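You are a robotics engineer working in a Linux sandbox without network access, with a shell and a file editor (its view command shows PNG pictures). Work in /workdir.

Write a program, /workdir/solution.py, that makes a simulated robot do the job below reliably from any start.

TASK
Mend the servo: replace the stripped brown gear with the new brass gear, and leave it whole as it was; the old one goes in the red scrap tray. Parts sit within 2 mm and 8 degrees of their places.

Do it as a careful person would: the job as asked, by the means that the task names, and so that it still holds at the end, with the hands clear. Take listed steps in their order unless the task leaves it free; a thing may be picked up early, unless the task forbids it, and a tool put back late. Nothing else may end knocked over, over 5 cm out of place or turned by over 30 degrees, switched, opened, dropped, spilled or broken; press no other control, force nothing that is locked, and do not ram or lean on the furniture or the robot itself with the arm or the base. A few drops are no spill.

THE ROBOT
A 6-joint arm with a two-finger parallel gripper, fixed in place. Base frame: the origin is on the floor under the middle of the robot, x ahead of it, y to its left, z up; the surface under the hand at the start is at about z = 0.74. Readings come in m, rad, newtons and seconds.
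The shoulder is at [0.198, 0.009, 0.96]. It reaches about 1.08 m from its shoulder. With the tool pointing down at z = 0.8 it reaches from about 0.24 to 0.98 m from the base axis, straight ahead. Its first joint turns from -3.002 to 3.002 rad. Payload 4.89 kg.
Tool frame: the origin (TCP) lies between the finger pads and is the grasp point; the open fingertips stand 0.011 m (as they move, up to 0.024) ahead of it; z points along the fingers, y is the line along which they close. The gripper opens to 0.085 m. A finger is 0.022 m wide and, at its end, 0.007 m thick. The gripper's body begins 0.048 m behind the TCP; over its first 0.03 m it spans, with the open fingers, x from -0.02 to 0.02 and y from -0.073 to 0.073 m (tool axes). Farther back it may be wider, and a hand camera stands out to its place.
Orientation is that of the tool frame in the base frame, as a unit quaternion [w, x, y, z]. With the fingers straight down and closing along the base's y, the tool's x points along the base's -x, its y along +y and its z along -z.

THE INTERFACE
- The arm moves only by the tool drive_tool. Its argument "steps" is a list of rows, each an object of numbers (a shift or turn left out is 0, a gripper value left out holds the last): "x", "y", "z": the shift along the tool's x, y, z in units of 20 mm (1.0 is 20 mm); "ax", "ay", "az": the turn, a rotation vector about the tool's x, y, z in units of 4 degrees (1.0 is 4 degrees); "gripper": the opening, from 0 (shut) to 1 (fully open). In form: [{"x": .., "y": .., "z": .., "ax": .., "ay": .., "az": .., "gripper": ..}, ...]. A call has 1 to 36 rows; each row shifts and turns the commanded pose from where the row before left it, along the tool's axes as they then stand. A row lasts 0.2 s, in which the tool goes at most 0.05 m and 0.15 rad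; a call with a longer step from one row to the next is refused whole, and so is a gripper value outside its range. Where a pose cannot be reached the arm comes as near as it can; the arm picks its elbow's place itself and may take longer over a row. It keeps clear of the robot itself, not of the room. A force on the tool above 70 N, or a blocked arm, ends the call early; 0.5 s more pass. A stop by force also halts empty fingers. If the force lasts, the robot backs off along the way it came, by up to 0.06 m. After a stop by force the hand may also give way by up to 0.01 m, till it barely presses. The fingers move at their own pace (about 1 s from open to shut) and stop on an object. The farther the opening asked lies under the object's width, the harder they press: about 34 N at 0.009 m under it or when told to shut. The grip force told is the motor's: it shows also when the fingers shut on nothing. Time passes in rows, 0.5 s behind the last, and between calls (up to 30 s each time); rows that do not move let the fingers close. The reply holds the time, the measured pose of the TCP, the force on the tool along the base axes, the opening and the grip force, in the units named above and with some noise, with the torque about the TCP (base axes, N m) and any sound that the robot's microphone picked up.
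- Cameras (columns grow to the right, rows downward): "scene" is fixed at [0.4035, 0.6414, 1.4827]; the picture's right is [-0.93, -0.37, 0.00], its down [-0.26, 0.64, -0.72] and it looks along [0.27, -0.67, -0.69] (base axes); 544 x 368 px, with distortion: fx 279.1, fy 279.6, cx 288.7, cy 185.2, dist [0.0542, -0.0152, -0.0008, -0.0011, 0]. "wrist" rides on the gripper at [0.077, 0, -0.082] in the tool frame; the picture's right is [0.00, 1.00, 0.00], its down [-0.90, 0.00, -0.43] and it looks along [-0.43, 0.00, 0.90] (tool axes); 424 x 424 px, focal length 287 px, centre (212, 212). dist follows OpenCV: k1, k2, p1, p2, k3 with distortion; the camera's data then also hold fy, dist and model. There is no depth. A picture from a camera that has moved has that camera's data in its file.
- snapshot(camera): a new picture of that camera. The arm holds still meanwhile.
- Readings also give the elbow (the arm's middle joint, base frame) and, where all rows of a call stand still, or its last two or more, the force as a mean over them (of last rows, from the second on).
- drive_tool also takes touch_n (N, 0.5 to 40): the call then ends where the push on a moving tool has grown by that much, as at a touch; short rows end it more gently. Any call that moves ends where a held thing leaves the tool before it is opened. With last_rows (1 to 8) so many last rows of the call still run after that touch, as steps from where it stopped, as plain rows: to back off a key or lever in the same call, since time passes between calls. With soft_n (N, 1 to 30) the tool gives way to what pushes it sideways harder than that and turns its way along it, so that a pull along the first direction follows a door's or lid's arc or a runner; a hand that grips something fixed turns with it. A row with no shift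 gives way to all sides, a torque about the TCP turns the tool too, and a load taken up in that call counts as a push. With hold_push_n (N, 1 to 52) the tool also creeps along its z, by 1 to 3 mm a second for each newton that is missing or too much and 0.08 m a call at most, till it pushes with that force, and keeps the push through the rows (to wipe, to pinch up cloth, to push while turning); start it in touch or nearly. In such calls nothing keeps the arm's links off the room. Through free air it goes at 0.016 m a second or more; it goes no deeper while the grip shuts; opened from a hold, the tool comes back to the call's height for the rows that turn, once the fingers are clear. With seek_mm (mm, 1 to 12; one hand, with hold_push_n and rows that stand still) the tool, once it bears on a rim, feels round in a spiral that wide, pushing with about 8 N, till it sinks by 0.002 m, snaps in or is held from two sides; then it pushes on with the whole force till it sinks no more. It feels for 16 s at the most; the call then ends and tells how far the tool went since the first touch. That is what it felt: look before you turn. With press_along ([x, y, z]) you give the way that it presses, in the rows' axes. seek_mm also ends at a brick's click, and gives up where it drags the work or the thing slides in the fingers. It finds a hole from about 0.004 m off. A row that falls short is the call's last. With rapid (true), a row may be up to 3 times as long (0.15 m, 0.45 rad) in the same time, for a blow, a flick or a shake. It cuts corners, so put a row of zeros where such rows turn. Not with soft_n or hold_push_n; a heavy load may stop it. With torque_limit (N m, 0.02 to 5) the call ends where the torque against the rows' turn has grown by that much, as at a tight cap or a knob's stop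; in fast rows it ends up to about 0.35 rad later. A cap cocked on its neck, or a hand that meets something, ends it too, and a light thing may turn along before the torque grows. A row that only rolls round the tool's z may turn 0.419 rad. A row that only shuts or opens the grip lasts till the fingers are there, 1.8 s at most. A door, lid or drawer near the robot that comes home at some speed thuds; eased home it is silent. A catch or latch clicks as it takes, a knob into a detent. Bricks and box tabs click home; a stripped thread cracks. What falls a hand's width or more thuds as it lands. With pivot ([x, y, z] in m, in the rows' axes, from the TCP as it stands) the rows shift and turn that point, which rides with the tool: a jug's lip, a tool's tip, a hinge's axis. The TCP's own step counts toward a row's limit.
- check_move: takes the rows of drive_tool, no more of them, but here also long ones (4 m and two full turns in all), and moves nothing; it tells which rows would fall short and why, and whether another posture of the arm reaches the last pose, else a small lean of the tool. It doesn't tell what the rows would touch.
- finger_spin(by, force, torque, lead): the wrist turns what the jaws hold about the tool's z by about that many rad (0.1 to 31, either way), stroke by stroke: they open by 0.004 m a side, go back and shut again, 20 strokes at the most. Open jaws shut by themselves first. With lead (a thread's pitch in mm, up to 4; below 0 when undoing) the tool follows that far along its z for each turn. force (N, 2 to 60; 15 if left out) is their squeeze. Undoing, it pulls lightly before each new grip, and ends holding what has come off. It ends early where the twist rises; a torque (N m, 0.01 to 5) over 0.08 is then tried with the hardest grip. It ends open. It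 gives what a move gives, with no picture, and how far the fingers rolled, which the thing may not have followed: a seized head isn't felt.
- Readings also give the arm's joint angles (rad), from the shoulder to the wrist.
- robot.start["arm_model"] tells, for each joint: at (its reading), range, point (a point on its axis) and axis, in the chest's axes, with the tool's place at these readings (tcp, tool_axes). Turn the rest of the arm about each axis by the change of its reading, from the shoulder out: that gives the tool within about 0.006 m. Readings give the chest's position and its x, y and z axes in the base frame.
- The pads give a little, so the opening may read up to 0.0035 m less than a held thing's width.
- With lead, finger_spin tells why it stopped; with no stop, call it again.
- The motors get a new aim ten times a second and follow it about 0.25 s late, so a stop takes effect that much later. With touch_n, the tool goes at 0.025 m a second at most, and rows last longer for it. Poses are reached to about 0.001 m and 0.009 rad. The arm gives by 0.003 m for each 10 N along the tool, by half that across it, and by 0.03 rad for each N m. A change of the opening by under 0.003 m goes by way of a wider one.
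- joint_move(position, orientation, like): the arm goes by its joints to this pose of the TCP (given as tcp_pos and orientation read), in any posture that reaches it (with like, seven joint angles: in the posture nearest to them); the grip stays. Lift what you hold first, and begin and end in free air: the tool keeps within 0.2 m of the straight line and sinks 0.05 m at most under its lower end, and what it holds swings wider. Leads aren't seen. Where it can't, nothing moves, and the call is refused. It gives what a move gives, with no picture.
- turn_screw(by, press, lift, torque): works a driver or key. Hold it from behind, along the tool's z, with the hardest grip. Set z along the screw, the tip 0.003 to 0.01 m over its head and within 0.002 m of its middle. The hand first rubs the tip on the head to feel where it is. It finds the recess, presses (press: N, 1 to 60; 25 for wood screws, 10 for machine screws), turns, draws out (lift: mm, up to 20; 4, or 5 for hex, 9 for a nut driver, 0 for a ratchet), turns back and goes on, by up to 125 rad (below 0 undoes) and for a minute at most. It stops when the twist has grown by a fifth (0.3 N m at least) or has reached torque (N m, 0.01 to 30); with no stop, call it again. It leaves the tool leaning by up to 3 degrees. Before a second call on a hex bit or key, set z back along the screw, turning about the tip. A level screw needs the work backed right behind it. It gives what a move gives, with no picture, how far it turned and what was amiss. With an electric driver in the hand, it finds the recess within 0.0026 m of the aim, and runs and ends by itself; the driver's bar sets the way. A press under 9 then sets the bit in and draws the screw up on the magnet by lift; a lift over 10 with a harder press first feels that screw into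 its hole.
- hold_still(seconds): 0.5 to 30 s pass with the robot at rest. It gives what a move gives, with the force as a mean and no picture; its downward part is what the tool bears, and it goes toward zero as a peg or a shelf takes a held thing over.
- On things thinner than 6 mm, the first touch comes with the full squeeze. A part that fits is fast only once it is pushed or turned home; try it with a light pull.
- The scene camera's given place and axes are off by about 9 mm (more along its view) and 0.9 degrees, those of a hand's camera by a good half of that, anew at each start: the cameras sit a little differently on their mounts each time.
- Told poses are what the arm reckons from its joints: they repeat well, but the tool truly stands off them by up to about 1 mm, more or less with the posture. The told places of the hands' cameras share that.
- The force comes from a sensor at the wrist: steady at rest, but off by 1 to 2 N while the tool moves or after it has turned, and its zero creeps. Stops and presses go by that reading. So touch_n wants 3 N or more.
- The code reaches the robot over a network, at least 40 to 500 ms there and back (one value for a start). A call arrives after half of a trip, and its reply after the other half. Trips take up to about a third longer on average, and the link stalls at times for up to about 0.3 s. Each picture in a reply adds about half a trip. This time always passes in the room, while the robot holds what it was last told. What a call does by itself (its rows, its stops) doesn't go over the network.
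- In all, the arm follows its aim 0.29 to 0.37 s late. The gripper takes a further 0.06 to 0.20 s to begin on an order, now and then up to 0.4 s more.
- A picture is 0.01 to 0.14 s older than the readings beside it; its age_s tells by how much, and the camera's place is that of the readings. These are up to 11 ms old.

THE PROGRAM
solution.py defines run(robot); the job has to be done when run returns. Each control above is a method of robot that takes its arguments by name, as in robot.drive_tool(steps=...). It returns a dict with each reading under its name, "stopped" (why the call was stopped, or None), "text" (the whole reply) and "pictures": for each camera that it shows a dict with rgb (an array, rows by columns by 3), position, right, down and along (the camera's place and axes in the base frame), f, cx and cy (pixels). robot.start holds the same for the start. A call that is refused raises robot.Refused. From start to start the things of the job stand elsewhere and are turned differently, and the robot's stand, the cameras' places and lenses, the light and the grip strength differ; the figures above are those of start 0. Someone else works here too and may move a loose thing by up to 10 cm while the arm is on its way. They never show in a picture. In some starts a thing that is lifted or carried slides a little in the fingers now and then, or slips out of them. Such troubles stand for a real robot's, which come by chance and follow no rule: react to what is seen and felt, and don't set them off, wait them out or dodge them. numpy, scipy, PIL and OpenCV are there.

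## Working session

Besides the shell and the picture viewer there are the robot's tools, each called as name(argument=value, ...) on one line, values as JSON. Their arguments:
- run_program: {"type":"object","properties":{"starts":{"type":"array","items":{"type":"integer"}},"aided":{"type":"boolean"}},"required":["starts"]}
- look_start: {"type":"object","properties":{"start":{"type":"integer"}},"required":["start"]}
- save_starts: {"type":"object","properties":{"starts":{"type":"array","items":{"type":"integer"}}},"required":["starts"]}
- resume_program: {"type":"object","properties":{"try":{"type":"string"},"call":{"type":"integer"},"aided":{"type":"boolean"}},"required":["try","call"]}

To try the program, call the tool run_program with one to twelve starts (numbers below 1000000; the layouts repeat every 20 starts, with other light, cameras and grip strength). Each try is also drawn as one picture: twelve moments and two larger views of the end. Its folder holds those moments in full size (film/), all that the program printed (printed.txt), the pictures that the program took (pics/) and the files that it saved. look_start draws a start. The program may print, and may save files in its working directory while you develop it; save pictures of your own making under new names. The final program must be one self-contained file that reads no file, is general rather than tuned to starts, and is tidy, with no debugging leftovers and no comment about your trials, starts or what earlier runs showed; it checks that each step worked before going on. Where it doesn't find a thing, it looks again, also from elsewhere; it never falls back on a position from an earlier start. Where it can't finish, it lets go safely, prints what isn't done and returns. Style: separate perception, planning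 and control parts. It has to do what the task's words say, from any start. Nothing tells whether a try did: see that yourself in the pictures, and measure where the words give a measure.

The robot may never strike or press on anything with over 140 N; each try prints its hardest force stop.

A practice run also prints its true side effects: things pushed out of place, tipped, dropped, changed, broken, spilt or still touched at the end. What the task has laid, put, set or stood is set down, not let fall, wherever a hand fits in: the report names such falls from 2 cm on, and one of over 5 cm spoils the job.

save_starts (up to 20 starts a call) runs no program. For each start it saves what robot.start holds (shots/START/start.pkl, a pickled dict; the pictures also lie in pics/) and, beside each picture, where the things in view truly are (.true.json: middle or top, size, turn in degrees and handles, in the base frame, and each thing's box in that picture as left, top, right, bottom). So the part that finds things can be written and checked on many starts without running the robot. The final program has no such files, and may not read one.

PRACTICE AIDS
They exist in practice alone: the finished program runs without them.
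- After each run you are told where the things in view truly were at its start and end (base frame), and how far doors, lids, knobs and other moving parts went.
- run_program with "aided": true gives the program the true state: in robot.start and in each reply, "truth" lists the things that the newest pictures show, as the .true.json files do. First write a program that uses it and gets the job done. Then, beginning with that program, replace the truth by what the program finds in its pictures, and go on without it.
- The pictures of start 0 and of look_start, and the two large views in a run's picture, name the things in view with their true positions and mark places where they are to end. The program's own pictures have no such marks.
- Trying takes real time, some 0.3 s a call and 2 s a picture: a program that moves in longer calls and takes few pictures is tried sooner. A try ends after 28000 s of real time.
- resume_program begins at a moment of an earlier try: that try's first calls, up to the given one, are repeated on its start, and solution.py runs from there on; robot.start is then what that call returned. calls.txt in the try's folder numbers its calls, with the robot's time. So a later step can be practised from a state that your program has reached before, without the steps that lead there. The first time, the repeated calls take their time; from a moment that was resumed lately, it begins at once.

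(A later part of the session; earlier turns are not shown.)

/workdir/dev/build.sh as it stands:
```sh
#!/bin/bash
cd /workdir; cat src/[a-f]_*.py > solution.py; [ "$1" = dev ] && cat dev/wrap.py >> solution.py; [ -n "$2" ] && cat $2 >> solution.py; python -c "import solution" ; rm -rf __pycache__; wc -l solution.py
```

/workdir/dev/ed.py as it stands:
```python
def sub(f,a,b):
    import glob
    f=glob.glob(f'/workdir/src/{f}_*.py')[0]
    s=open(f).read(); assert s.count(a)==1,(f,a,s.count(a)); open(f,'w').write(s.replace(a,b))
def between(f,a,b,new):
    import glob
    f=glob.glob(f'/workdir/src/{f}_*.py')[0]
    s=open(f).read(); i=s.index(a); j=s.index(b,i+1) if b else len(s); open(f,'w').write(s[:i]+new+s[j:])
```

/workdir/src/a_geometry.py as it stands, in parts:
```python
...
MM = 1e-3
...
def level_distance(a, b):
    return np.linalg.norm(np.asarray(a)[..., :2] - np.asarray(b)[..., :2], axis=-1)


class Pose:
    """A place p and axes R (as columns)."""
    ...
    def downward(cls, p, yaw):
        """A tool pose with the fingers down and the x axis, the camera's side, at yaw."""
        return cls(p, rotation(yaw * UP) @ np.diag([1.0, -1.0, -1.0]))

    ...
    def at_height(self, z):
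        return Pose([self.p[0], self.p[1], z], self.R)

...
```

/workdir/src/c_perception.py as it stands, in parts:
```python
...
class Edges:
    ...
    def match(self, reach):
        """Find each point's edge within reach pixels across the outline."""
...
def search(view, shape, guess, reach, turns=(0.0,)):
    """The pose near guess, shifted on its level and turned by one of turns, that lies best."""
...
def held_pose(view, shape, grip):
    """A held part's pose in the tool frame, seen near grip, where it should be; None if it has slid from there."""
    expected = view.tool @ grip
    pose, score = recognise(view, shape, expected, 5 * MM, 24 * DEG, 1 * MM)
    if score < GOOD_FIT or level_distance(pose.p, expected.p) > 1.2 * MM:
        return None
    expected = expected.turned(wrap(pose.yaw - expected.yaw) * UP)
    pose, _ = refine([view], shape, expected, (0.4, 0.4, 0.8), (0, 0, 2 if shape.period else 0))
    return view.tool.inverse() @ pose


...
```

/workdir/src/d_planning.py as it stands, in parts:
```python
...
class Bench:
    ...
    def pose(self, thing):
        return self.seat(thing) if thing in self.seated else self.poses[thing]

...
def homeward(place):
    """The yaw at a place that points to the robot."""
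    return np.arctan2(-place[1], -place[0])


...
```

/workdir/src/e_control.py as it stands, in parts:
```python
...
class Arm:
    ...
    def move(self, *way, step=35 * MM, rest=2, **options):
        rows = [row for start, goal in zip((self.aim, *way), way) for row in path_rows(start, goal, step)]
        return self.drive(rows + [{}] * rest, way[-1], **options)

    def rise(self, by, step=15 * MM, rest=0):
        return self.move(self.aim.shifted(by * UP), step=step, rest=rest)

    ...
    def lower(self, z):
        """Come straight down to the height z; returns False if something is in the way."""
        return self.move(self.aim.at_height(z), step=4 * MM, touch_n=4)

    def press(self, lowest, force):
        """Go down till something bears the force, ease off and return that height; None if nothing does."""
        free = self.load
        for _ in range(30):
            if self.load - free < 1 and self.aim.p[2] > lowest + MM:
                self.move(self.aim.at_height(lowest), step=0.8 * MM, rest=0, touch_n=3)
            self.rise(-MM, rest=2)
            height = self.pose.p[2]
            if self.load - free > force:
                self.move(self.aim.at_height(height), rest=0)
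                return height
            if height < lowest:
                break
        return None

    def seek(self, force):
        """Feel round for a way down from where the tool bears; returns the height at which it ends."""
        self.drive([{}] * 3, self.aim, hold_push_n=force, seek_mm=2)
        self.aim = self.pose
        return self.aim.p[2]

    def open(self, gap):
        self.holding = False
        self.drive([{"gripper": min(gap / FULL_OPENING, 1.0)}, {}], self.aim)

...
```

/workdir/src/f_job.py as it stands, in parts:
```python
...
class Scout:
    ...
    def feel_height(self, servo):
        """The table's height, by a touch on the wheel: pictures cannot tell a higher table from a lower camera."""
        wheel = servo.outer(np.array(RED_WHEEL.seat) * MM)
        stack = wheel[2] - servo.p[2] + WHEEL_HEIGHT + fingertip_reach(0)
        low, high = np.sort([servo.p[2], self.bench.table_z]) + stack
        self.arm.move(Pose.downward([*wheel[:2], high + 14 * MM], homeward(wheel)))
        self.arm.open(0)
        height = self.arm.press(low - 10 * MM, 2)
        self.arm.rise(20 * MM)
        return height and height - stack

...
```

```bash
cd /workdir && grep -n -B3 -A75 -m1 "> feel_height" runs/026_start3246/log.txt | cut -c1-130; grep -n "feel_height\|calibrate" runs/026_start3246/log.txt | cut -c1-220
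```

```text
36-    30.8 n8 [303.7 544.2 874.2]@171.2/0.2 F[0.1 -0.1 -0.6] g85.2  
37-    pic 9
38-    = calibrate((view4, view5, view6, view7, view8, view9), ((CLOSED_SERVO, [319.74 546.39 745.02]@7.5/0.0), (WHEEL, [303.94 54
39:    > feel_height([322.33 545.77 745.02]@7.1/0.0)
40-      35.5 n13 [306.2 544.4 876.7]@-119.2/0.1 F[0.5 -0.0 2.8] g85.2  
41-      38.0 n2 [306.2 544.4 876.7]@-119.2/0.1 F[0.6 0.0 2.7] g0.0  
42-        43.9 n36t [306.2 544.5 858.2]@-119.2/0.1 F[-0.1 0.3 0.6] g0.0 stopped in row 25: TOUCH 
43-        45.3 n3 [306.2 544.5 858.2]@-119.2/0.1 F[-0.1 -0.2 3.0] g0.0  
44-        46.9 n12t [306.3 544.4 858.2]@-119.2/0.1 F[0.3 -0.1 0.2] g0.0 stopped in row 4: TOUCH 
45-        48.3 n3 [306.3 544.4 858.2]@-119.2/0.1 F[-0.1 -0.5 2.6] g0.0  
46-        49.6 n12t [306.3 544.3 858.2]@-119.2/0.1 F[0.0 -0.1 0.3] g0.0 stopped in row 3: TOUCH 
47-        51.1 n3 [306.3 544.4 858.2]@-119.2/0.1 F[-0.2 -0.2 2.5] g0.0  
48-        52.5 n12t [306.3 544.4 858.2]@-119.2/0.1 F[0.0 0.0 0.5] g0.0 stopped in row 3: TOUCH 
49-        54.0 n3 [306.4 544.4 858.2]@-119.2/0.1 F[-0.0 -0.2 2.5] g0.0  
50-        55.5 n12t [306.4 544.3 858.2]@-119.2/0.1 F[0.1 -0.1 0.6] g0.0 stopped in row 3: TOUCH 
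51-        57.0 n3 [306.4 544.4 858.2]@-119.2/0.1 F[-0.0 -0.1 2.5] g0.0  
52-        58.4 n12t [306.2 544.4 858.2]@-119.2/0.1 F[-0.1 0.2 0.2] g0.0 stopped in row 3: TOUCH 
53-        59.9 n3 [306.3 544.4 858.2]@-119.2/0.1 F[-0.2 -0.2 2.4] g0.0  
54-        61.2 n12t [306.1 544.5 858.2]@-119.2/0.1 F[0.1 0.1 -0.1] g0.0 stopped in row 3: TOUCH 
55-        62.7 n3 [306.2 544.5 858.2]@-119.2/0.1 F[-0.2 -0.2 2.4] g0.0  
56-        64.3 n12t [306.1 544.5 858.2]@-119.2/0.1 F[-0.2 0.1 0.4] g0.0 stopped in row 4: TOUCH 
57-        65.8 n3 [306.0 544.5 858.2]@-119.2/0.1 F[-0.3 -0.3 2.7] g0.0  
58-        67.2 n12t [305.9 544.5 858.2]@-119.2/0.1 F[0.0 -0.3 0.4] g0.0 stopped in row 3: TOUCH 
59-        68.8 n3 [305.8 544.5 858.2]@-119.2/0.1 F[-0.2 -0.4 2.5] g0.0  
60-        70.2 n12t [305.9 544.5 858.2]@-119.2/0.1 F[0.3 0.3 0.5] g0.0 stopped in row 3: TOUCH 
61-        71.6 n3 [305.9 544.5 858.2]@-119.2/0.1 F[-0.0 -0.0 2.8] g0.0  
62-        73.0 n12t [305.8 544.5 858.2]@-119.2/0.1 F[0.0 0.2 0.2] g0.0 stopped in row 3: TOUCH 
63-        74.4 n3 [305.8 544.5 858.2]@-119.2/0.1 F[-0.4 -0.3 2.5] g0.0  
64-        75.8 n12t [305.8 544.5 858.2]@-119.2/0.1 F[-0.1 0.2 0.0] g0.0 stopped in row 3: TOUCH 
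65-        77.2 n3 [305.8 544.5 858.2]@-119.2/0.1 F[-0.1 -0.2 2.3] g0.0  
66-        78.6 n12t [305.7 544.5 858.2]@-119.2/0.1 F[-0.1 0.2 0.5] g0.0 stopped in row 3: TOUCH 
67-        80.1 n3 [305.7 544.6 858.2]@-119.2/0.1 F[-0.5 -0.1 2.5] g0.0  
68-        81.6 n12t [305.8 544.5 858.2]@-119.2/0.1 F[-0.2 0.1 0.4] g0.0 stopped in row 4: TOUCH 
69-        83.0 n3 [306.2 544.2 858.2]@-119.2/0.1 F[-1.2 0.3 2.6] g0.0  
70-        84.5 n12t [306.2 544.1 858.2]@-119.2/0.1 F[0.0 -0.1 0.5] g0.0 stopped in row 4: TOUCH 
71-        85.9 n3 [306.2 544.1 858.2]@-119.2/0.1 F[-0.1 -0.3 2.6] g0.0  
72-        87.5 n12t [306.0 544.2 858.2]@-119.2/0.1 F[0.0 -0.1 0.5] g0.0 stopped in row 4: TOUCH 
73-        88.9 n3 [306.0 544.2 858.2]@-119.2/0.1 F[-0.2 -0.3 2.6] g0.0  
74-        90.5 n12t [305.8 544.2 858.2]@-119.2/0.1 F[0.0 0.5 0.2] g0.0 stopped in row 4: TOUCH 
75-        91.9 n3 [305.9 544.2 858.2]@-119.2/0.1 F[-0.1 -0.1 2.6] g0.0  
76-        93.3 n12t [305.9 544.1 858.2]@-119.2/0.1 F[0.1 0.2 0.5] g0.0 stopped in row 3: TOUCH 
77-        94.8 n3 [305.9 544.2 858.2]@-119.2/0.1 F[-0.1 -0.1 2.3] g0.0  
78-        96.2 n12t [305.8 544.1 858.2]@-119.2/0.1 F[-0.2 0.0 0.1] g0.0 stopped in row 3: TOUCH 
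79-        97.7 n3 [305.9 544.2 858.2]@-119.2/0.1 F[-0.2 -0.2 2.4] g0.0  
80-        99.0 n12t [305.8 544.2 858.2]@-119.2/0.1 F[0.2 0.0 0.2] g0.0 stopped in row 3: TOUCH 
81-        100.5 n3 [305.8 544.2 858.2]@-119.2/0.1 F[-0.2 -0.3 2.6] g0.0  
82-        101.9 n12t [305.7 544.2 858.2]@-119.2/0.1 F[0.2 0.0 0.0] g0.0 stopped in row 3: TOUCH 
83-        103.3 n3 [305.7 544.2 858.2]@-119.2/0.1 F[-0.3 -0.2 2.6] g0.0  
84-        104.7 n12t [305.6 544.2 858.2]@-119.2/0.1 F[0.3 0.2 0.3] g0.0 stopped in row 3: TOUCH 
85-        106.1 n3 [305.6 544.2 858.2]@-119.2/0.1 F[-0.3 -0.3 2.4] g0.0  
86-        107.4 n12t [305.7 544.1 858.2]@-119.2/0.1 F[0.1 0.0 0.4] g0.0 stopped in row 3: TOUCH 
87-        108.9 n3 [305.6 544.1 858.2]@-119.2/0.1 F[-0.3 -0.3 2.6] g0.0  
88-        110.3 n12t [305.5 544.1 858.2]@-119.2/0.1 F[-0.1 0.3 0.0] g0.0 stopped in row 3: TOUCH 
89-        111.8 n3 [305.5 543.9 858.1]@-119.3/0.1 F[-1.0 0.6 2.3] g0.0  
90-        113.1 n12t [305.4 543.9 858.1]@-119.2/0.1 F[0.0 0.0 0.1] g0.0 stopped in row 3: TOUCH 
91-        114.6 n3 [305.4 544.0 858.1]@-119.2/0.1 F[-0.3 -0.2 2.4] g0.0  
92-        116.0 n12t [305.3 544.0 858.1]@-119.2/0.1 F[-0.1 0.1 0.5] g0.0 stopped in row 3: TOUCH 
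93-        117.4 n3 [305.6 544.4 858.1]@-119.2/0.1 F[-0.3 -0.5 2.9] g0.0  
94-        118.8 n12t [305.6 544.4 858.1]@-119.2/0.1 F[-0.1 0.1 0.2] g0.0 stopped in row 3: TOUCH 
95-        120.3 n3 [305.6 544.4 858.1]@-119.2/0.1 F[-0.4 -0.2 2.6] g0.0  
96-        121.9 n12t [305.5 544.4 858.1]@-119.2/0.1 F[0.1 0.3 0.5] g0.0 stopped in row 4: TOUCH 
97-        123.3 n3 [305.5 544.4 858.1]@-119.2/0.1 F[-0.3 -0.2 2.5] g0.0  
98-        124.9 n12t [305.5 544.3 858.1]@-119.2/0.1 F[-0.1 0.1 0.5] g0.0 stopped in row 4: TOUCH 
99-        126.3 n3 [305.5 544.2 858.1]@-119.2/0.1 F[-0.4 -0.2 2.7] g0.0  
100-        127.7 n12t [305.4 544.2 858.1]@-119.2/0.1 F[-0.3 0.1 0.2] g0.0 stopped in row 3: TOUCH 
101-        129.1 n3 [305.5 544.3 858.1]@-119.2/0.1 F[-0.3 -0.0 2.6] g0.0  
102-      = press(0.8482, 2) -> None
103-      130.4 n2 [305.4 544.1 876.9]@-119.2/0.2 F[-0.1 -0.1 -0.2] g0.0  
104-    = feel_height([322.33 545.77 745.02]@7.1/0.0) -> None
105-    > find(servo, ([0.319 0.547 0.745], [0.375 0.554 0.740], [0.171 0.589 0.740], [0.070 0.596 -0.000], [0.315 0.511 -0.000], 
106-      133.1 n9 [306.2 543.8 1079.7]@-119.2/0.2 F[0.1 0.2 -0.2] g0.0  
107-      134.9 n5 [318.9 547.5 1079.4]@-120.3/0.2 F[0.1 0.2 -0.2] g0.0  
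108-      pic 10
109-        = recognise(view10, CLOSED_SERVO, [158.49 1134.41 740.00]@0.0/0.0, 0.0563, 3.1416, 0.0150) -> ([163.45 1056.13 737.08]
110-        = recognise(view10, CLOSED_SERVO, [278.95 524.58 740.00]@0.0/0.0, 0.0563, 3.1416, 0.0150) -> ([319.35 546.91 745.44]@7
111-        = recognise(view10, CLOSED_SERVO, [232.59 736.13 740.00]@0.0/0.0, 0.0563, 3.1416, 0.0150) -> ([234.83 788.78 731.67]@7
112-      = sightings(view10, servo, 0.7400, 0.0150) -> ([319.35 546.91 745.44]@7.7/0.0)
113-      138.3 n7 [378.9 512.1 1079.5]@-120.3/0.2 F[-0.1 0.1 -0.1] g0.0  
114-      pic 11
38:    = calibrate((view4, view5, view6, view7, view8, view9), ((CLOSED_SERVO, [319.74 546.39 745.02]@7.5/0.0), (WHEEL, [303.94 544.10 829.02]@7.7/0.0))) -> ([-1.14 1.54 0.58]@0.3/0.4, ([322.33 545.77 745.02]@7.1/0.0, [3
39:    > feel_height([322.33 545.77 745.02]@7.1/0.0)
104:    = feel_height([322.33 545.77 745.02]@7.1/0.0) -> None
137:    = calibrate((view14, view15, view16, view17, view18, view19), ((CLOSED_SERVO, [319.82 544.85 745.04]@7.5/0.0), (WHEEL, [304.29 542.72 829.04]@7.5/0.0))) -> ([-1.01 1.53 0.55]@0.3/0.4, ([322.34 545.91 745.04]@7.1/
138:    > feel_height([322.34 545.91 745.04]@7.1/0.0)
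146:    = feel_height([322.34 545.91 745.04]@7.1/0.0) -> 0.7399
```

```bash
cd /workdir && cat > /tmp/fr.py <<'E'
import glob,re,numpy as np
from collections import defaultdict
D=defaultdict(list)
for f in sorted(glob.glob('runs/019*/log.txt')+glob.glob('runs/02[0146]*/log.txt')):
    L=open(f).read().split('\n'); ctx=''
    for i,l in enumerate(L):
        m=re.match(r'\s*> (\w+)',l)
        if m and m[1] in('feel_height','set_down','insert'): ctx=m[1]
        if l.strip().startswith('= press'):
            ind=len(l)-len(l.lstrip()); j=i-1
            while len(L[j])-len(L[j].lstrip())>ind: j-=1
            n=i-j-1
            while 'F[' not in L[j]: j-=1
            D[ctx].append((float(re.search(r'F\[\S+ \S+ (\S+)\]',L[j])[1]),n,f))
for k,v in D.items():
    a=np.array([x[0] for x in v]); print(k,len(a),np.sort(a)[[0,1,2,3,len(a)//2,-4,-3,-2,-1]],np.bincount([x[1] for x in v]))
A=[]
for f in glob.glob('runs/02[014]*/log.txt'):
    L=open(f).read().split('\n')
    for a,b in zip(L,L[1:]):
        if b.strip().startswith('pic') and 'F[' in a: A.append([float(x) for x in re.search(r'F\[(.*?)\]',a)[1].split()])
A=np.array(A); print(len(A),np.percentile(A,[0,0.3,2,50,98,99.7,100],axis=0))
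E
python /tmp/fr.py; sed -n 138,146p runs/026_start3246/log.txt | cut -c1-150
```

```text
feel_height 42 [-3.9 -1.9 -1.8 -1.8 -0.6  1.1  1.6  1.7  2.7] [ 0  0  0 36  4  0  0  0  0  0  0  1  0  0  0  0  0  0  0  0  0  0  0  0
  0  0  0  0  0  0  0  0  0  0  0  0  0  0  0  0  0  0  0  0  0  0  0  0
  0  0  0  0  0  0  0  0  0  0  0  0  1]
set_down 165 [-1.1 -1.1 -1.  -0.9 -0.2  0.5  0.7  0.9  1.1] [  0   0   0 152  10   2   1]
insert 181 [-1.6 -1.1 -1.  -0.9 -0.1  0.9  1.1  1.1  1.1] [ 0  0  0  2 66 31 27 45  1  5  1  1  1  0  0  0  1]
1686 [[-6.7    -8.3    -5.2   ]
 [-5.3    -7.489  -4.0945]
 [-3.23   -2.86   -2.9   ]
 [ 0.      0.     -0.3   ]
 [ 2.3     2.6     1.7   ]
 [ 3.3945  6.0945  2.5945]
 [ 5.6    11.9     4.5   ]]
    > feel_height([322.34 545.91 745.04]@7.1/0.0)
      166.9 n13 [305.5 544.4 876.5]@-119.5/0.2 F[0.2 0.1 -0.1] g0.0  
      168.2 n2 [305.5 544.4 876.4]@-119.5/0.2 F[0.3 0.1 -0.1] g0.0  
        174.1 n36t [305.6 544.6 858.1]@-119.5/0.2 F[-0.2 -0.1 0.8] g0.0 stopped in row 25: TOUCH 
        175.5 n3 [305.6 544.7 858.1]@-119.5/0.2 F[-0.4 -0.2 3.0] g0.0  
        176.6 n1 [305.6 544.7 858.1]@-119.5/0.2 F[0.0 0.1 0.7] g0.0  
      = press(0.8482, 2) -> 0.8581
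      177.8 n2 [305.3 544.3 877.9]@-119.5/0.2 F[-0.4 -0.2 -0.4] g0.0  
    = feel_height([322.34 545.91 745.04]@7.1/0.0) -> 0.7399
```

```bash
cd /workdir && python - <<'E'
exec(open('dev/ed.py').read())
between('e','    def press(self, lowest, force):','    def seek(','''    def press(self, lowest, force):
        """Go down till something bears the force, ease off and return that height; None if nothing does.

        The force reading is off after a fast move, so the tool should have come down slowly.
        """
        free, height, sinking = self.load, self.pose.p[2], True
        for _ in range(30):
            if sinking and self.load - free < 1 and self.aim.p[2] > lowest + MM:
                self.move(self.aim.at_height(lowest), step=0.8 * MM, rest=0, touch_n=3)
            self.rise(-MM, rest=2)
            height, sinking = self.pose.p[2], self.pose.p[2] < height - 0.5 * MM
            if self.load - free > force:
                self.move(self.aim.at_height(height), rest=0)
                return height
            if height < lowest:
                break
        return None

''')
sub('f','''        self.arm.move(Pose.downward([*wheel[:2], high + 14 * MM], homeward(wheel)))
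        self.arm.open(0)
''','''        self.arm.move(Pose.downward([*wheel[:2], high + 28 * MM], homeward(wheel)))
        self.arm.open(0)
        self.arm.lower(high + 12 * MM)
''')
E
grep -n "held_pose" runs/026_start4347/log.txt | cut -c1-200; python - <<'E'
import cv2,numpy as np
ims=[cv2.imread(f'/workdir/runs/025_start4347/pics/{n}_wrist.png') for n in('228','251','218','242')]
o=[cv2.resize(i[y:y+100,162:262],None,fx=4,fy=4,interpolation=cv2.INTER_CUBIC) for i,y in zip(ims,(210,210,165,165))]
cv2.imwrite('/tmp/v.png',(255*(np.hstack(o)/255.)**0.6).astype('uint8'))
E
```

```text
360:    = held_pose(view33, GEAR, [1.70 0.00 29.75]@180.0/0.0) -> [1.80 -0.07 30.04]@180.0/0.0
439:    = held_pose(view39, OUTPUT_GEAR, [0.45 0.00 36.49]@180.0/0.0) -> [0.79 -0.04 36.80]@180.0/0.0
515:    = held_pose(view45, COVER, [0.51 0.00 28.16]@180.0/0.0) -> [0.60 -0.04 28.30]@-180.0/0.0
596:    = held_pose(view51, WHEEL, [0.00 0.00 24.93]@-165.0/0.0) -> [0.16 -0.00 24.99]@-164.5/0.0
```

View /tmp/v.png

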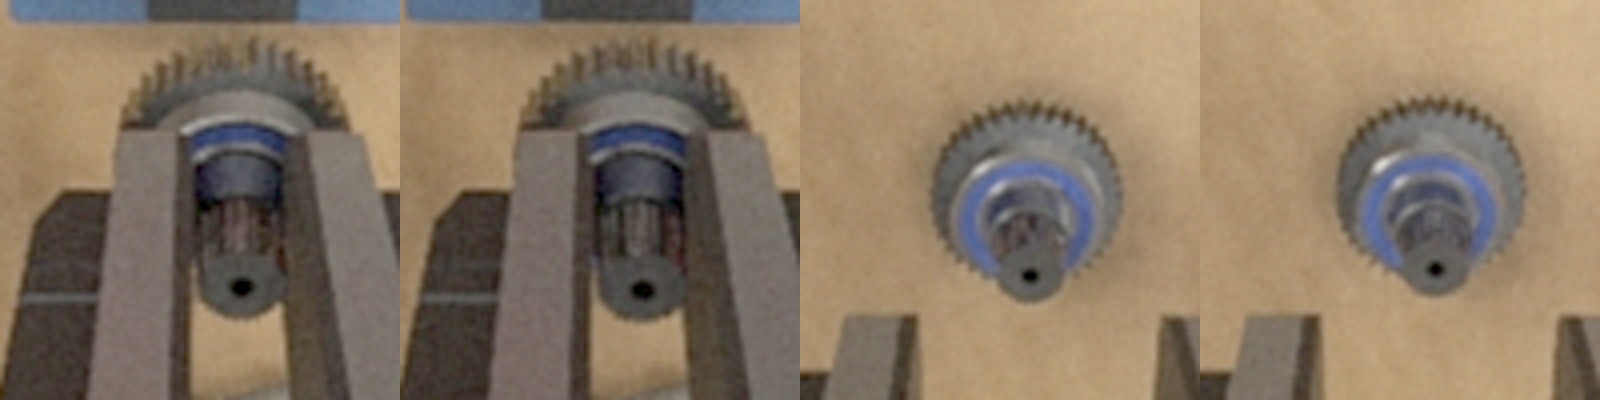

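```bash
cd /workdir && dev/build.sh && cat dev/lib.py | head -40; cat runs/025_start4347/pics/228_wrist.json; grep -h -B1 "= held_pose" runs/019*/log.txt runs/02[0146]*/log.txt | grep -v '^--' | python -c "
import sys,re,numpy as np
from collections import defaultdict
D=defaultdict(list)
for l in sys.stdin:
    if 'recognise' in l:
        v=re.findall(r'\[(.*?)\]',l); a,b=[np.array(x.split(),float) for x in v[:2]]
        D[l.split(', ')[1]].append((np.hypot(*(a-b)[:2]),float(re.search(r'([\d.]+)\)$',l.strip())[1])))
for k,v in D.items():
    v=np.array(v); print(k,len(v),np.sort(v[:,0])[-5:].round(2),np.sort(v[:,1])[:5])
"
```

```text
1213 solution.py
import glob,pickle,time,re,sys,json
exec(''.join(open(f).read() for f in sorted(glob.glob('/workdir/src/[a-f]_*.py'))))
np.set_printoptions(precision=2,suppress=True,linewidth=170)
def pics(run):
    P=pickle.load(open(f'/workdir/runs/{run}/pics.pkl','rb'))
    for p,f in zip(P,sorted(glob.glob(f'/workdir/runs/{run}/pics/*wrist.png'),key=lambda f:int(f.split('/')[-1].split('_')[0]))[1:]): p['file']=f
    return P
def mk(p,m=None):
    v=View(dict(p,rgb=cv2.imread(p['file'])[...,::-1]),m or Pose(*p['mount'])); v.hiders=[(hand_shape(p['gap']),v.tool)]; return v
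def truth(p,n):
    t=[t for t in p['truth'] if n in t['name']][0]; return Pose.upright([*t['centre'][:2],t['foot_top_z'][0]],t['yaw']*DEG)
def poses(line):
    return [Pose.upright(np.array(m[:3],float)*MM,float(m[3])*DEG) for m in re.findall(r'\[(\S+) (\S+) (\S+)\]@(\S+?)/',line)]
def crop(v,point,r=60,sc=3,marks=()):
    c=v.project(np.array(point)); M=np.array([[sc,0,sc*(r-c[0])],[0,sc,sc*(r-c[1])]],float)
    im=cv2.warpAffine(v.rgb[...,::-1].astype(np.uint8),M,(int(2*r*sc),)*2,flags=cv2.INTER_CUBIC)
    for sh,po in marks:
        for q in Edges(v,sh,po).pixels: cv2.circle(im,tuple(np.round(M@[*q,1]).astype(int).tolist()),1,(0,255,0),-1)
    return im
def mont(ims,c):
    ims=list(ims)
    while len(ims)%c: ims.append(ims[0]*0)
    cv2.imwrite('/workdir/dev/v.png',np.vstack([np.hstack(ims[j:j+c]) for j in range(0,len(ims),c)]))
{"position": [0.287, 0.6225, 0.9761], "right": [0.4276, 0.904, 0.0017], "down": [0.8154, -0.3865, 0.4311], "along": [0.3903, -0.183, -0.9023], "f": 286.8, "cx": 212.0, "cy": 212.0, "age_s": 0.074}GEAR 41 [0.54 0.55 0.55 0.59 0.7 ] [0.7851 0.8267 0.8316 0.8383 0.8388]
OUTPUT_GEAR 41 [0.69 0.69 0.75 0.98 1.12] [0.8457 0.848  0.8864 0.8872 0.8999]
COVER 58 [0.64 0.66 0.69 0.69 0.71] [0.9309 0.9313 0.9359 0.9485 0.9523]
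WHEEL 41 [0.76 0.77 0.77 0.99 1.08] [0.9144 0.9493 0.9501 0.9515 0.9556]
```

```bash
cd /workdir && python - <<'E'
exec(open('dev/ed.py').read())
sub('c','level_distance(pose.p, expected.p) > 1.2 * MM','level_distance(pose.p, expected.p) > 1.5 * MM')
E
dev/build.sh dev
```

```text
1314 solution.py
```

run_program(starts=[20016,21017,22018,23019,24000,25001,26002,27003,28004,29005,30006,31007], aided=true)

```text
start 20016: the program ran to its end; ended at 506 s after 290 calls; force stops 0; side effects: none; picture: runs/027_start20016/film.png
truly, at the start (base frame, m): servo in its vice middle [0.289, 0.577, 0.779], turned 1.0 degrees; new brass gear middle [0.369, 0.482, 0.746], turned -108.0 degrees; black gear cover middle [0.289, 0.577, 0.808], turned 1.0 degrees; red servo wheel middle [0.273, 0.577, 0.829], turned 1.0 degrees; scrap tray top [0.11, 0.599, 0.744], turned -35.0 degrees; white servo tray middle [0.567, 0.555, 0.749], turned -8.0 degrees
truly, at the end (base frame, m): servo in its vice middle [0.289, 0.577, 0.779], turned 1.0 degrees; black gear cover middle [0.289, 0.577, 0.808], turned 2.0 degrees; red servo wheel middle [0.273, 0.577, 0.83], turned 1.0 degrees; stripped brown gear middle [0.11, 0.598, 0.75], turned 89.0 degrees; scrap tray top [0.11, 0.599, 0.744], turned -35.0 degrees; red scrap tray middle [0.11, 0.599, 0.755], turned -35.0 degrees; servo leaflet middle [0.313, 0.817, 0.873], turned 1.0 degrees
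The servo is mended and the brown gear is in the scrap tray.
TRUTH ok; 56 pics cpu 13;

start 21017: the program ran to its end; ended at 616 s after 299 calls; force stops 0; side effects: none; picture: runs/027_start21017/film.png
truly, at the start (base frame, m): servo in its vice middle [0.274, 0.509, 0.779], turned 10.0 degrees; new brass gear middle [0.511, 0.406, 0.746], turned -44.0 degrees; grey output gear middle [0.258, 0.506, 0.819], turned 10.0 degrees; black gear cover middle [0.274, 0.509, 0.808], turned 10.0 degrees; red servo wheel middle [0.258, 0.506, 0.829], turned 10.0 degrees; scrap tray top [0.125, 0.629, 0.744], turned 0.0 degrees; servo leaflet middle [0.303, 0.808, 0.873], turned 0.0 degrees; red scrap tray middle [0.125, 0.629, 0.755], turned 0.0 degrees; white servo tray middle [0.564, 0.579, 0.749], turned -3.0 degrees
truly, at the end (base frame, m): servo in its vice middle [0.273, 0.509, 0.779], turned 10.0 degrees; grey output gear middle [0.258, 0.506, 0.819], turned 10.0 degrees; black gear cover middle [0.273, 0.509, 0.808], turned 10.0 degrees; red servo wheel middle [0.258, 0.506, 0.829], turned 10.0 degrees; stripped brown gear middle [0.125, 0.63, 0.75], turned 78.0 degrees; scrap tray top [0.125, 0.63, 0.744], turned 0.0 degrees; red scrap tray middle [0.125, 0.63, 0.755], turned 0.0 degrees; servo leaflet middle [0.303, 0.808, 0.873], turned 0.0 degrees
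The servo is mended and the brown gear is in the scrap tray.
TRUTH ok; 59 pics cpu 13; sight_seat(brass gear)

start 22018: the program ran to its end; ended at 549 s after 268 calls; force stops 0; side effects: none; picture: runs/027_start22018/film.png
truly, at the start (base frame, m): servo in its vice middle [0.632, -0.257, 0.779], turned -134.0 degrees; new brass gear middle [0.605, -0.517, 0.75], turned -150.0 degrees; black gear cover middle [0.632, -0.257, 0.808], turned -134.0 degrees; red servo wheel middle [0.643, -0.246, 0.829], turned -134.0 degrees; scrap tray top [0.664, -0.046, 0.744], turned -98.0 degrees
truly, at the end (base frame, m): servo in its vice middle [0.632, -0.257, 0.779], turned -134.0 degrees; black gear cover middle [0.632, -0.257, 0.808], turned -134.0 degrees; red servo wheel middle [0.643, -0.246, 0.829], turned -133.0 degrees; stripped brown gear middle [0.664, -0.046, 0.75], turned -4.0 degrees; scrap tray top [0.664, -0.046, 0.744], turned -98.0 degrees; red scrap tray middle [0.664, -0.046, 0.755], turned -98.0 degrees; servo leaflet middle [0.914, -0.193, 0.873], turned -91.0 degrees
The servo is mended and the brown gear is in the scrap tray.
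TRUTH ok; 56 pics cpu 13;

start 23019: the program ran to its end; ended at 534 s after 287 calls; force stops 0; side effects: none; picture: runs/027_start23019/film.png
truly, at the start (base frame, m): servo in its vice middle [0.552, -0.39, 0.779], turned -44.0 degrees; new brass gear middle [0.443, -0.648, 0.746], turned -70.0 degrees; black gear cover middle [0.552, -0.39, 0.808], turned -44.0 degrees; red servo wheel middle [0.541, -0.379, 0.829], turned -44.0 degrees; scrap tray top [0.621, -0.211, 0.744], turned -66.0 degrees; red scrap tray middle [0.621, -0.211, 0.755], turned -66.0 degrees; teal junior t-shirt middle [0.616, 0.15, 0.778], its own corners (two of the hem, then the upper outer ends) [[0.609, 0.126, 0.773], [0.641, 0.148, 0.746], [0.557, 0.173, 0.745], [0.712, 0.21, 0.745]], the middle of its top edge [0.631, 0.219, 0.746], 17% lying open; white laundry tub middle [0.61, 0.16, 0.775], turned 0.0 degrees
truly, at the end (base frame, m): servo in its vice middle [0.552, -0.39, 0.779], turned -44.0 degrees; grey output gear middle [0.541, -0.379, 0.819], turned -44.0 degrees; black gear cover middle [0.552, -0.39, 0.808], turned -43.0 degrees; red servo wheel middle [0.541, -0.379, 0.829], turned -43.0 degrees; stripped brown gear middle [0.621, -0.21, 0.75], turned -19.0 degrees; scrap tray top [0.621, -0.211, 0.744], turned -66.0 degrees; red scrap tray middle [0.621, -0.211, 0.755], turned -66.0 degrees; servo leaflet middle [0.865, -0.455, 0.873], turned -92.0 degrees
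The servo is mended and the brown gear is in the scrap tray.
TRUTH ok; 61 pics cpu 14; measure(brass gear)

start 24000: the program ran to its end; ended at 492 s after 276 calls; force stops 0; side effects: none; picture: runs/027_start24000/film.png
truly, at the start (base frame, m): servo in its vice middle [0.59, -0.279, 0.779], turned -44.0 degrees; new brass gear middle [0.622, -0.471, 0.75], turned 102.0 degrees; grey output gear middle [0.578, -0.268, 0.819], turned -44.0 degrees; black gear cover middle [0.59, -0.279, 0.808], turned -44.0 degrees; red servo wheel middle [0.578, -0.268, 0.829], turned -44.0 degrees; scrap tray top [0.631, -0.096, 0.744], turned -72.0 degrees; red scrap tray middle [0.631, -0.096, 0.755], turned -72.0 degrees; servo leaflet middle [0.865, -0.295, 0.873], turned -88.0 degrees
truly, at the end (base frame, m): servo in its vice middle [0.589, -0.279, 0.779], turned -44.0 degrees; black gear cover middle [0.589, -0.279, 0.808], turned -44.0 degrees; red servo wheel middle [0.578, -0.268, 0.829], turned -44.0 degrees; stripped brown gear middle [0.632, -0.096, 0.75], turned -9.0 degrees; scrap tray top [0.631, -0.096, 0.744], turned -72.0 degrees; red scrap tray middle [0.631, -0.096, 0.755], turned -72.0 degrees; servo leaflet middle [0.865, -0.295, 0.873], turned -88.0 degrees
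The servo is mended and the brown gear is in the scrap tray.
TRUTH ok; 60 pics cpu 17; measure(cover); SANK

start 25001: the program ran to its end; ended at 539 s after 290 calls; force stops 0; side effects: none; picture: runs/027_start25001/film.png
truly, at the start (base frame, m): servo in its vice middle [0.647, -0.359, 0.779], turned -122.0 degrees; new brass gear middle [0.587, -0.605, 0.75], turned -132.0 degrees; black gear cover middle [0.647, -0.359, 0.808], turned -122.0 degrees; red servo wheel middle [0.656, -0.346, 0.829], turned -122.0 degrees; scrap tray top [0.607, -0.182, 0.744], turned -76.0 degrees; red scrap tray middle [0.607, -0.182, 0.755], turned -76.0 degrees; servo leaflet middle [0.853, -0.336, 0.873], turned -92.0 degrees
truly, at the end (base frame, m): servo in its vice middle [0.647, -0.359, 0.779], turned -122.0 degrees; black gear cover middle [0.647, -0.359, 0.808], turned -122.0 degrees; red servo wheel middle [0.656, -0.346, 0.829], turned -122.0 degrees; stripped brown gear middle [0.607, -0.183, 0.75], turned -17.0 degrees; scrap tray top [0.607, -0.182, 0.744], turned -76.0 degrees; red scrap tray middle [0.607, -0.182, 0.755], turned -76.0 degrees; servo leaflet middle [0.853, -0.336, 0.873], turned -92.0 degrees
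The servo is mended and the brown gear is in the scrap tray.
TRUTH ok; 58 pics cpu 14; fit(output gear) Slipped(); stopped in row 1: the held thing left the tool

start 26002: the program ran to its end; ended at 611 s after 276 calls; force stops 0; side effects: none; picture: runs/027_start26002/film.png
truly, at the start (base frame, m): servo in its vice middle [0.679, -0.308, 0.779], turned -61.0 degrees; new brass gear middle [0.583, -0.208, 0.746], turned -81.0 degrees; black gear cover middle [0.679, -0.308, 0.808], turned -61.0 degrees; red servo wheel middle [0.671, -0.294, 0.829], turned -61.0 degrees; scrap tray top [0.609, -0.042, 0.744], turned -77.0 degrees; white servo tray middle [0.612, -0.521, 0.749], turned -93.0 degrees
truly, at the end (base frame, m): servo in its vice middle [0.679, -0.308, 0.779], turned -61.0 degrees; black gear cover middle [0.679, -0.308, 0.808], turned -60.0 degrees; red servo wheel middle [0.671, -0.294, 0.829], turned -61.0 degrees; stripped brown gear middle [0.609, -0.042, 0.75], turned -4.0 degrees; scrap tray top [0.609, -0.042, 0.744], turned -77.0 degrees; red scrap tray middle [0.609, -0.042, 0.755], turned -77.0 degrees; servo leaflet middle [0.865, -0.26, 0.873], turned -90.0 degrees
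The servo is mended and the brown gear is in the scrap tray.
TRUTH ok; 56 pics cpu 14;

start 27003: the program ran to its end; ended at 570 s after 305 calls; force stops 0; side effects: none; picture: runs/027_start27003/film.png
truly, at the start (base frame, m): servo in its vice middle [0.271, 0.493, 0.779], turned -44.0 degrees; new brass gear middle [0.316, 0.612, 0.746], turned -106.0 degrees; black gear cover middle [0.271, 0.493, 0.808], turned -44.0 degrees; red servo wheel middle [0.259, 0.505, 0.829], turned -44.0 degrees; scrap tray top [0.122, 0.592, 0.744], turned 0.0 degrees; white servo tray middle [0.54, 0.554, 0.749], turned 3.0 degrees; servo leaflet middle [0.312, 0.804, 0.873], turned 4.0 degrees; red scrap tray middle [0.122, 0.592, 0.755], turned 0.0 degrees
truly, at the end (base frame, m): servo in its vice middle [0.271, 0.493, 0.779], turned -44.0 degrees; grey output gear middle [0.259, 0.505, 0.819], turned -44.0 degrees; black gear cover middle [0.271, 0.493, 0.808], turned -44.0 degrees; red servo wheel middle [0.259, 0.505, 0.829], turned -43.0 degrees; stripped brown gear middle [0.123, 0.593, 0.75], turned 69.0 degrees; scrap tray top [0.122, 0.592, 0.744], turned 0.0 degrees; red scrap tray middle [0.122, 0.592, 0.755], turned 0.0 degrees; servo leaflet middle [0.312, 0.804, 0.873], turned 4.0 degrees
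The servo is mended and the brown gear is in the scrap tray.
TRUTH ok; 59 pics cpu 13; sight_seat(brass gear)

start 28004: the program ran to its end; ended at 514 s after 300 calls; force stops 0; side effects: none; picture: runs/027_start28004/film.png
truly, at the start (base frame, m): servo in its vice middle [0.407, 0.586, 0.779], turned -19.0 degrees; black gear cover middle [0.407, 0.586, 0.808], turned -19.0 degrees; scrap tray top [0.205, 0.572, 0.744], turned 13.0 degrees; teal junior t-shirt middle [-0.199, 0.566, 0.778], its own corners (two of the hem, then the upper outer ends) [[-0.176, 0.559, 0.773], [-0.197, 0.592, 0.746], [-0.223, 0.507, 0.745], [-0.259, 0.662, 0.745]], the middle of its top edge [-0.268, 0.581, 0.746], 17% lying open; white laundry tub middle [-0.21, 0.56, 0.775], turned 90.0 degrees; red scrap tray middle [0.205, 0.572, 0.755], turned 13.0 degrees
truly, at the end (base frame, m): servo in its vice middle [0.407, 0.586, 0.779], turned -19.0 degrees; black gear cover middle [0.407, 0.586, 0.808], turned -19.0 degrees; red servo wheel middle [0.392, 0.591, 0.829], turned -19.0 degrees; stripped brown gear middle [0.205, 0.572, 0.75], turned 70.0 degrees; scrap tray top [0.205, 0.572, 0.744], turned 13.0 degrees; red scrap tray middle [0.205, 0.572, 0.755], turned 13.0 degrees; servo leaflet middle [0.427, 0.8, 0.873], turned 2.0 degrees
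The servo is mended and the brown gear is in the scrap tray.
TRUTH ok; 61 pics cpu 15; measure(wheel)

start 29005: the program ran to its end; ended at 522 s after 294 calls; force stops 0; side effects: none; picture: runs/027_start29005/film.png
truly, at the start (base frame, m): servo in its vice middle [0.578, -0.268, 0.779], turned -78.0 degrees; new brass gear middle [0.673, -0.438, 0.746], turned 174.0 degrees; black gear cover middle [0.578, -0.268, 0.808], turned -78.0 degrees; red servo wheel middle [0.575, -0.252, 0.829], turned -78.0 degrees; scrap tray top [0.712, -0.237, 0.744], turned 175.0 degrees
truly, at the end (base frame, m): servo in its vice middle [0.578, -0.268, 0.779], turned -78.0 degrees; grey output gear middle [0.575, -0.252, 0.819], turned -78.0 degrees; black gear cover middle [0.578, -0.268, 0.808], turned -78.0 degrees; red servo wheel middle [0.575, -0.252, 0.829], turned -78.0 degrees; stripped brown gear middle [0.711, -0.237, 0.75], turned -18.0 degrees; scrap tray top [0.712, -0.237, 0.744], turned 175.0 degrees; red scrap tray middle [0.712, -0.237, 0.755], turned 175.0 degrees; servo leaflet middle [0.914, -0.332, 0.873], turned -89.0 degrees
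The servo is mended and the brown gear is in the scrap tray.
TRUTH ok; 61 pics cpu 16; measure(cover)

start 30006: the program ran to its end; ended at 586 s after 321 calls; force stops 0; side effects: none; picture: runs/027_start30006/film.png
truly, at the start (base frame, m): servo in its vice middle [0.323, 0.546, 0.779], turned 7.0 degrees; new brass gear middle [0.629, 0.498, 0.75], turned 100.0 degrees; black gear cover middle [0.323, 0.546, 0.808], turned 7.0 degrees; red servo wheel middle [0.307, 0.544, 0.829], turned 7.0 degrees; scrap tray top [0.162, 0.589, 0.744], turned 20.0 degrees; red scrap tray middle [0.162, 0.589, 0.755], turned 20.0 degrees; teal junior t-shirt middle [-0.199, 0.566, 0.778], its own corners (two of the hem, then the upper outer ends) [[-0.176, 0.559, 0.773], [-0.197, 0.592, 0.746], [-0.223, 0.507, 0.745], [-0.259, 0.662, 0.745]], the middle of its top edge [-0.268, 0.581, 0.746], 17% lying open; white laundry tub middle [-0.21, 0.56, 0.775], turned 90.0 degrees
truly, at the end (base frame, m): servo in its vice middle [0.323, 0.546, 0.779], turned 7.0 degrees; black gear cover middle [0.323, 0.546, 0.808], turned 7.0 degrees; red servo wheel middle [0.307, 0.544, 0.83], turned 7.0 degrees; stripped brown gear middle [0.162, 0.589, 0.75], turned 74.0 degrees; scrap tray top [0.162, 0.589, 0.744], turned 20.0 degrees; red scrap tray middle [0.162, 0.589, 0.755], turned 20.0 degrees; servo leaflet middle [0.332, 0.803, 0.873], turned 0.0 degrees
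The servo is mended and the brown gear is in the scrap tray.
TRUTH ok; 60 pics cpu 13; stopped in row 7: the held thing left the tool; fit(brass gear) Slipped(); press(); insert(wheel); press(); insert(wheel); SANK

start 31007: the program ran to its end; ended at 502 s after 282 calls; force stops 0; side effects: none; picture: runs/027_start31007/film.png
truly, at the start (base frame, m): servo in its vice middle [0.338, 0.6, 0.779], turned -25.0 degrees; new brass gear middle [0.543, 0.601, 0.75], turned -113.0 degrees; black gear cover middle [0.338, 0.6, 0.808], turned -25.0 degrees; red servo wheel middle [0.323, 0.607, 0.829], turned -25.0 degrees; scrap tray top [0.186, 0.618, 0.744], turned 0.0 degrees; red scrap tray middle [0.186, 0.618, 0.755], turned 0.0 degrees; white servo tray middle [0.606, 0.572, 0.749], turned -3.0 degrees; servo leaflet middle [0.424, 0.802, 0.873], turned 1.0 degrees
truly, at the end (base frame, m): servo in its vice middle [0.338, 0.6, 0.779], turned -25.0 degrees; black gear cover middle [0.338, 0.6, 0.808], turned -25.0 degrees; red servo wheel middle [0.323, 0.607, 0.829], turned -26.0 degrees; stripped brown gear middle [0.185, 0.618, 0.75], turned 73.0 degrees; scrap tray top [0.186, 0.618, 0.744], turned 0.0 degrees; red scrap tray middle [0.186, 0.618, 0.755], turned 0.0 degrees; servo leaflet middle [0.424, 0.802, 0.873], turned 1.0 degrees
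The servo is mended and the brown gear is in the scrap tray.
TRUTH ok; 56 pics cpu 13;
```

```bash
cd /workdir && grep -n -B7 -A8 "left the tool" runs/027_start30006/log.txt | cut -c1-170;  grep -n -B4 -A6 "left the tool" runs/027_start25001/log.txt | cut -c1-190; awk '/> fit\(wheel/{f=1} f' runs/027_start30006/log.txt | sed -n '14,75p' | cut -c1-170
```

```text
334-    273.6 n4 [631.0 499.9 809.7]@-141.4/0.2 F[-0.0 0.5 -0.3] g20.4  
335-    275.2 n4 [630.6 499.1 808.8]@-141.4/0.2 F[-0.1 0.4 -0.2] g20.4  
336-    = trim [-0.0 2.2 0.1] -> [-0.2 0.3 -0.5] in 3
337-      278.2 n11t [630.7 499.4 773.9]@-141.4/0.2 F[-0.2 0.1 -0.0] g20.4  
338-    = lower(0.7743) -> True
339-      280.0 n3 [630.7 499.4 773.9]@-141.4/0.2 F[-0.4 0.1 -0.1] g8.0  
340-    = grip(0.0084) -> True
341:    282.5 n7 [630.9 499.4 792.8]@-141.4/0.2 F[-0.5 0.0 -0.3] g0.0 stopped in row 7: the held thing left the tool 
342-    ! pick(brass gear) Slipped()
343-  ! fit(brass gear) Slipped()
344-> note_slip()
345-  283.9 n3 [630.9 499.3 827.4]@-141.4/0.2 F[-0.4 0.0 -0.1] g0.0  
346-  285.5 n2 [630.9 499.3 827.5]@-141.4/0.2 F[-0.2 -0.1 -0.6] g20.0  
347-= note_slip() -> None
348-> is_fitted(brass gear)
349-= is_fitted(brass gear) -> False
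426-    357.7 n5 [463.7 -342.4 895.3]@57.9/0.2 F[0.1 -0.1 0.3] g0.0  thud |output [470 -346 752]@-122.0/0 |bearing [470 -346 748]@-121.0/0
427-    ! sight_seat(output gear) Slipped()
428-  ! fit(output gear) Slipped()
429-> note_slip()
430:  358.6 n3 [463.6 -342.3 895.1]@57.9/0.3 F[0.3 0.3 0.4] g0.0 stopped in row 1: the held thing left the tool 
431-  360.3 n2 [463.7 -342.4 895.2]@57.9/0.2 F[-0.1 0.1 0.4] g22.1  
432-= note_slip() -> None
433-> is_fitted(output gear)
434-= is_fitted(output gear) -> False
435-> fit(output gear)
436-  > pick(output gear)
      = measure(wheel, 0) -> [251.92 455.17 739.83]@7.4/0.0
    = locate(wheel) -> [251.92 455.17 739.83]@7.4/0.0
    492.5 n3 [252.7 454.3 800.5]@-157.2/0.3 F[-0.0 -0.3 0.2] g40.8  
    494.1 n4 [251.9 454.6 800.1]@-157.2/0.3 F[0.1 -0.3 -0.1] g40.8  
    495.7 n4 [252.3 455.5 800.0]@-157.2/0.2 F[-0.2 -0.3 -0.1] g40.8  
    497.3 n4 [251.8 454.5 799.9]@-157.2/0.2 F[-0.1 -0.1 -0.0] g40.8  
    498.9 n4 [251.7 454.5 799.7]@-157.3/0.3 F[-0.1 -0.1 -0.0] g40.8  
    500.5 n4 [252.0 455.3 799.9]@-157.4/0.3 F[-0.1 0.1 -0.2] g40.8  
    = trim [0.8 -0.9 0.5] -> [0.1 0.1 -0.1] in 5
      503.6 n11t [252.4 455.6 764.4]@-157.4/0.3 F[0.3 -0.1 0.1] g40.8  
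    = lower(0.7650) -> True
      505.4 n3 [252.4 455.6 764.5]@-157.4/0.3 F[0.3 -0.0 0.4] g28.8  
    = grip(0.0290) -> True
    507.0 n4 [252.5 455.8 774.5]@-157.4/0.3 F[0.3 0.0 -0.2] g28.8   |servo [251 456 755]@7.0/1
  = pick(wheel) -> True
  > sight_seat(wheel)
    508.8 n5 [252.2 455.5 894.7]@-157.4/0.3 F[0.2 -0.2 0.0] g28.8   |servo [251 455 875]@7.0/1
    511.2 n8 [344.9 559.7 894.4]@-157.3/0.3 F[0.2 -0.2 0.0] g28.8   |servo [344 559 879]@8.0/0
    pic 53
    > check_servo(view53)
      = recognise(view53, OPEN_SERVO, [323.38 545.75 740.20]@7.2/0.0, 0.0080, 0.1047) -> ([323.48 545.92 740.20]@7.3/0.0, 0.9893)
    = check_servo(view53) -> True
      = recognise(view53, WHEEL, [344.43 559.52 869.71]@7.6/0.2, 0.0050, 0.4189, 0.0010) -> ([344.72 559.80 872.88]@7.6/0.2, 0.9536)
    = held_pose(view53, WHEEL, [0.58 0.00 24.67]@-165.0/0.0) -> [0.46 -0.04 24.65]@-165.5/0.0
  = sight_seat(wheel) -> True
  > insert(wheel, [0.000 0.000 0.000])
    513.6 n6 [308.2 544.8 863.5]@-157.9/0.2 F[0.3 0.1 0.1] g28.8   |servo [307 545 848]@7.0/0
    515.2 n4 [308.1 544.9 863.8]@-158.0/0.3 F[0.2 -0.1 -0.0] g28.8  
    516.8 n4 [307.5 544.1 863.4]@-157.9/0.3 F[0.2 0.0 -0.0] g28.8  
    518.5 n4 [308.0 543.9 863.6]@-158.0/0.2 F[0.1 -0.0 -0.2] g28.8  
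    = trim [0.2 0.7 -0.4] -> [-0.0 -0.2 -0.3] in 3
      520.1 n4t [307.9 544.2 859.0]@-158.0/0.2 F[-0.2 -0.1 0.4] g28.8   |servo [307 544 843]@7.0/0
    = lower(0.8589) -> True
      524.7 n17t [308.0 544.1 846.2]@-158.0/0.2 F[0.1 0.3 0.9] g28.8 stopped in row 17: TOUCH  |servo [307 544 830]@7.0/0
      526.1 n3 [308.0 544.1 845.8]@-158.0/0.2 F[-0.3 0.0 2.5] g28.8  snap
    = press(0.8459, 5.5000) -> None
    527.7 n4 [307.7 543.9 854.3]@-158.0/0.2 F[0.0 0.0 -0.9] g28.8  pop |servo [307 544 838]@7.0/0
  = insert(wheel, [0.000 0.000 0.000]) -> False
  > sight_seat(wheel)
    528.9 n2 [307.6 544.0 894.7]@-158.0/0.2 F[-0.2 -0.1 -0.7] g28.8   |servo [307 544 879]@7.0/0
    531.0 n6 [345.3 559.6 894.7]@-158.0/0.2 F[-0.2 0.1 -0.3] g28.8   |servo [344 559 879]@7.0/0
    pic 54
    > check_servo(view54)
      = recognise(view54, OPEN_SERVO, [323.48 545.92 740.20]@7.3/0.0, 0.0080, 0.1047) -> ([323.45 545.94 740.20]@7.3/0.0, 0.9915)
    = check_servo(view54) -> True
      = recognise(view54, WHEEL, [344.94 559.28 870.21]@7.5/0.3, 0.0050, 0.4189, 0.0010) -> ([345.04 559.53 873.28]@7.0/0.3, 0.9647)
    = held_pose(view54, WHEEL, [0.46 -0.04 24.65]@-165.5/0.0) -> [0.41 0.02 24.84]@-165.0/0.0
  = sight_seat(wheel) -> True
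  > insert(wheel, [0.001 0.000 0.000])
    533.4 n6 [308.9 544.2 863.7]@-157.5/0.3 F[-0.1 0.3 -0.2] g28.8   |servo [308 544 848]@7.0/0
    = trim [-0.1 0.0 -0.3] -> [-0.1 0.0 -0.3] in 0
      535.0 n4t [309.0 544.2 858.4]@-157.5/0.2 F[0.3 0.0 -0.0] g28.8   |servo [308 544 842]@7.0/0
    = lower(0.8590) -> True
      539.2 n17t [308.2 544.3 845.9]@-157.5/0.2 F[-1.4 -0.2 1.4] g28.8  snap |servo [308 544 830]@7.0/0
      540.6 n3 [308.1 544.3 845.8]@-157.5/0.2 F[-1.6 -0.9 4.5] g28.8  
    = press(0.8460, 5.5000) -> None
    542.2 n4 [308.9 544.9 853.9]@-157.5/0.3 F[-0.3 0.0 -0.8] g28.8  pop |servo [308 544 838]@7.0/0
  = insert(wheel, [0.001 0.000 0.000]) -> False
  > sight_seat(wheel)
    543.4 n2 [308.6 544.0 893.8]@-157.5/0.3 F[0.1 0.3 -0.7] g28.8   |servo [308 544 878]@7.0/0
    545.4 n6 [345.4 559.2 893.9]@-157.5/0.3 F[-0.0 0.3 -0.6] g28.8   |servo [344 559 878]@7.0/0
    pic 55
```

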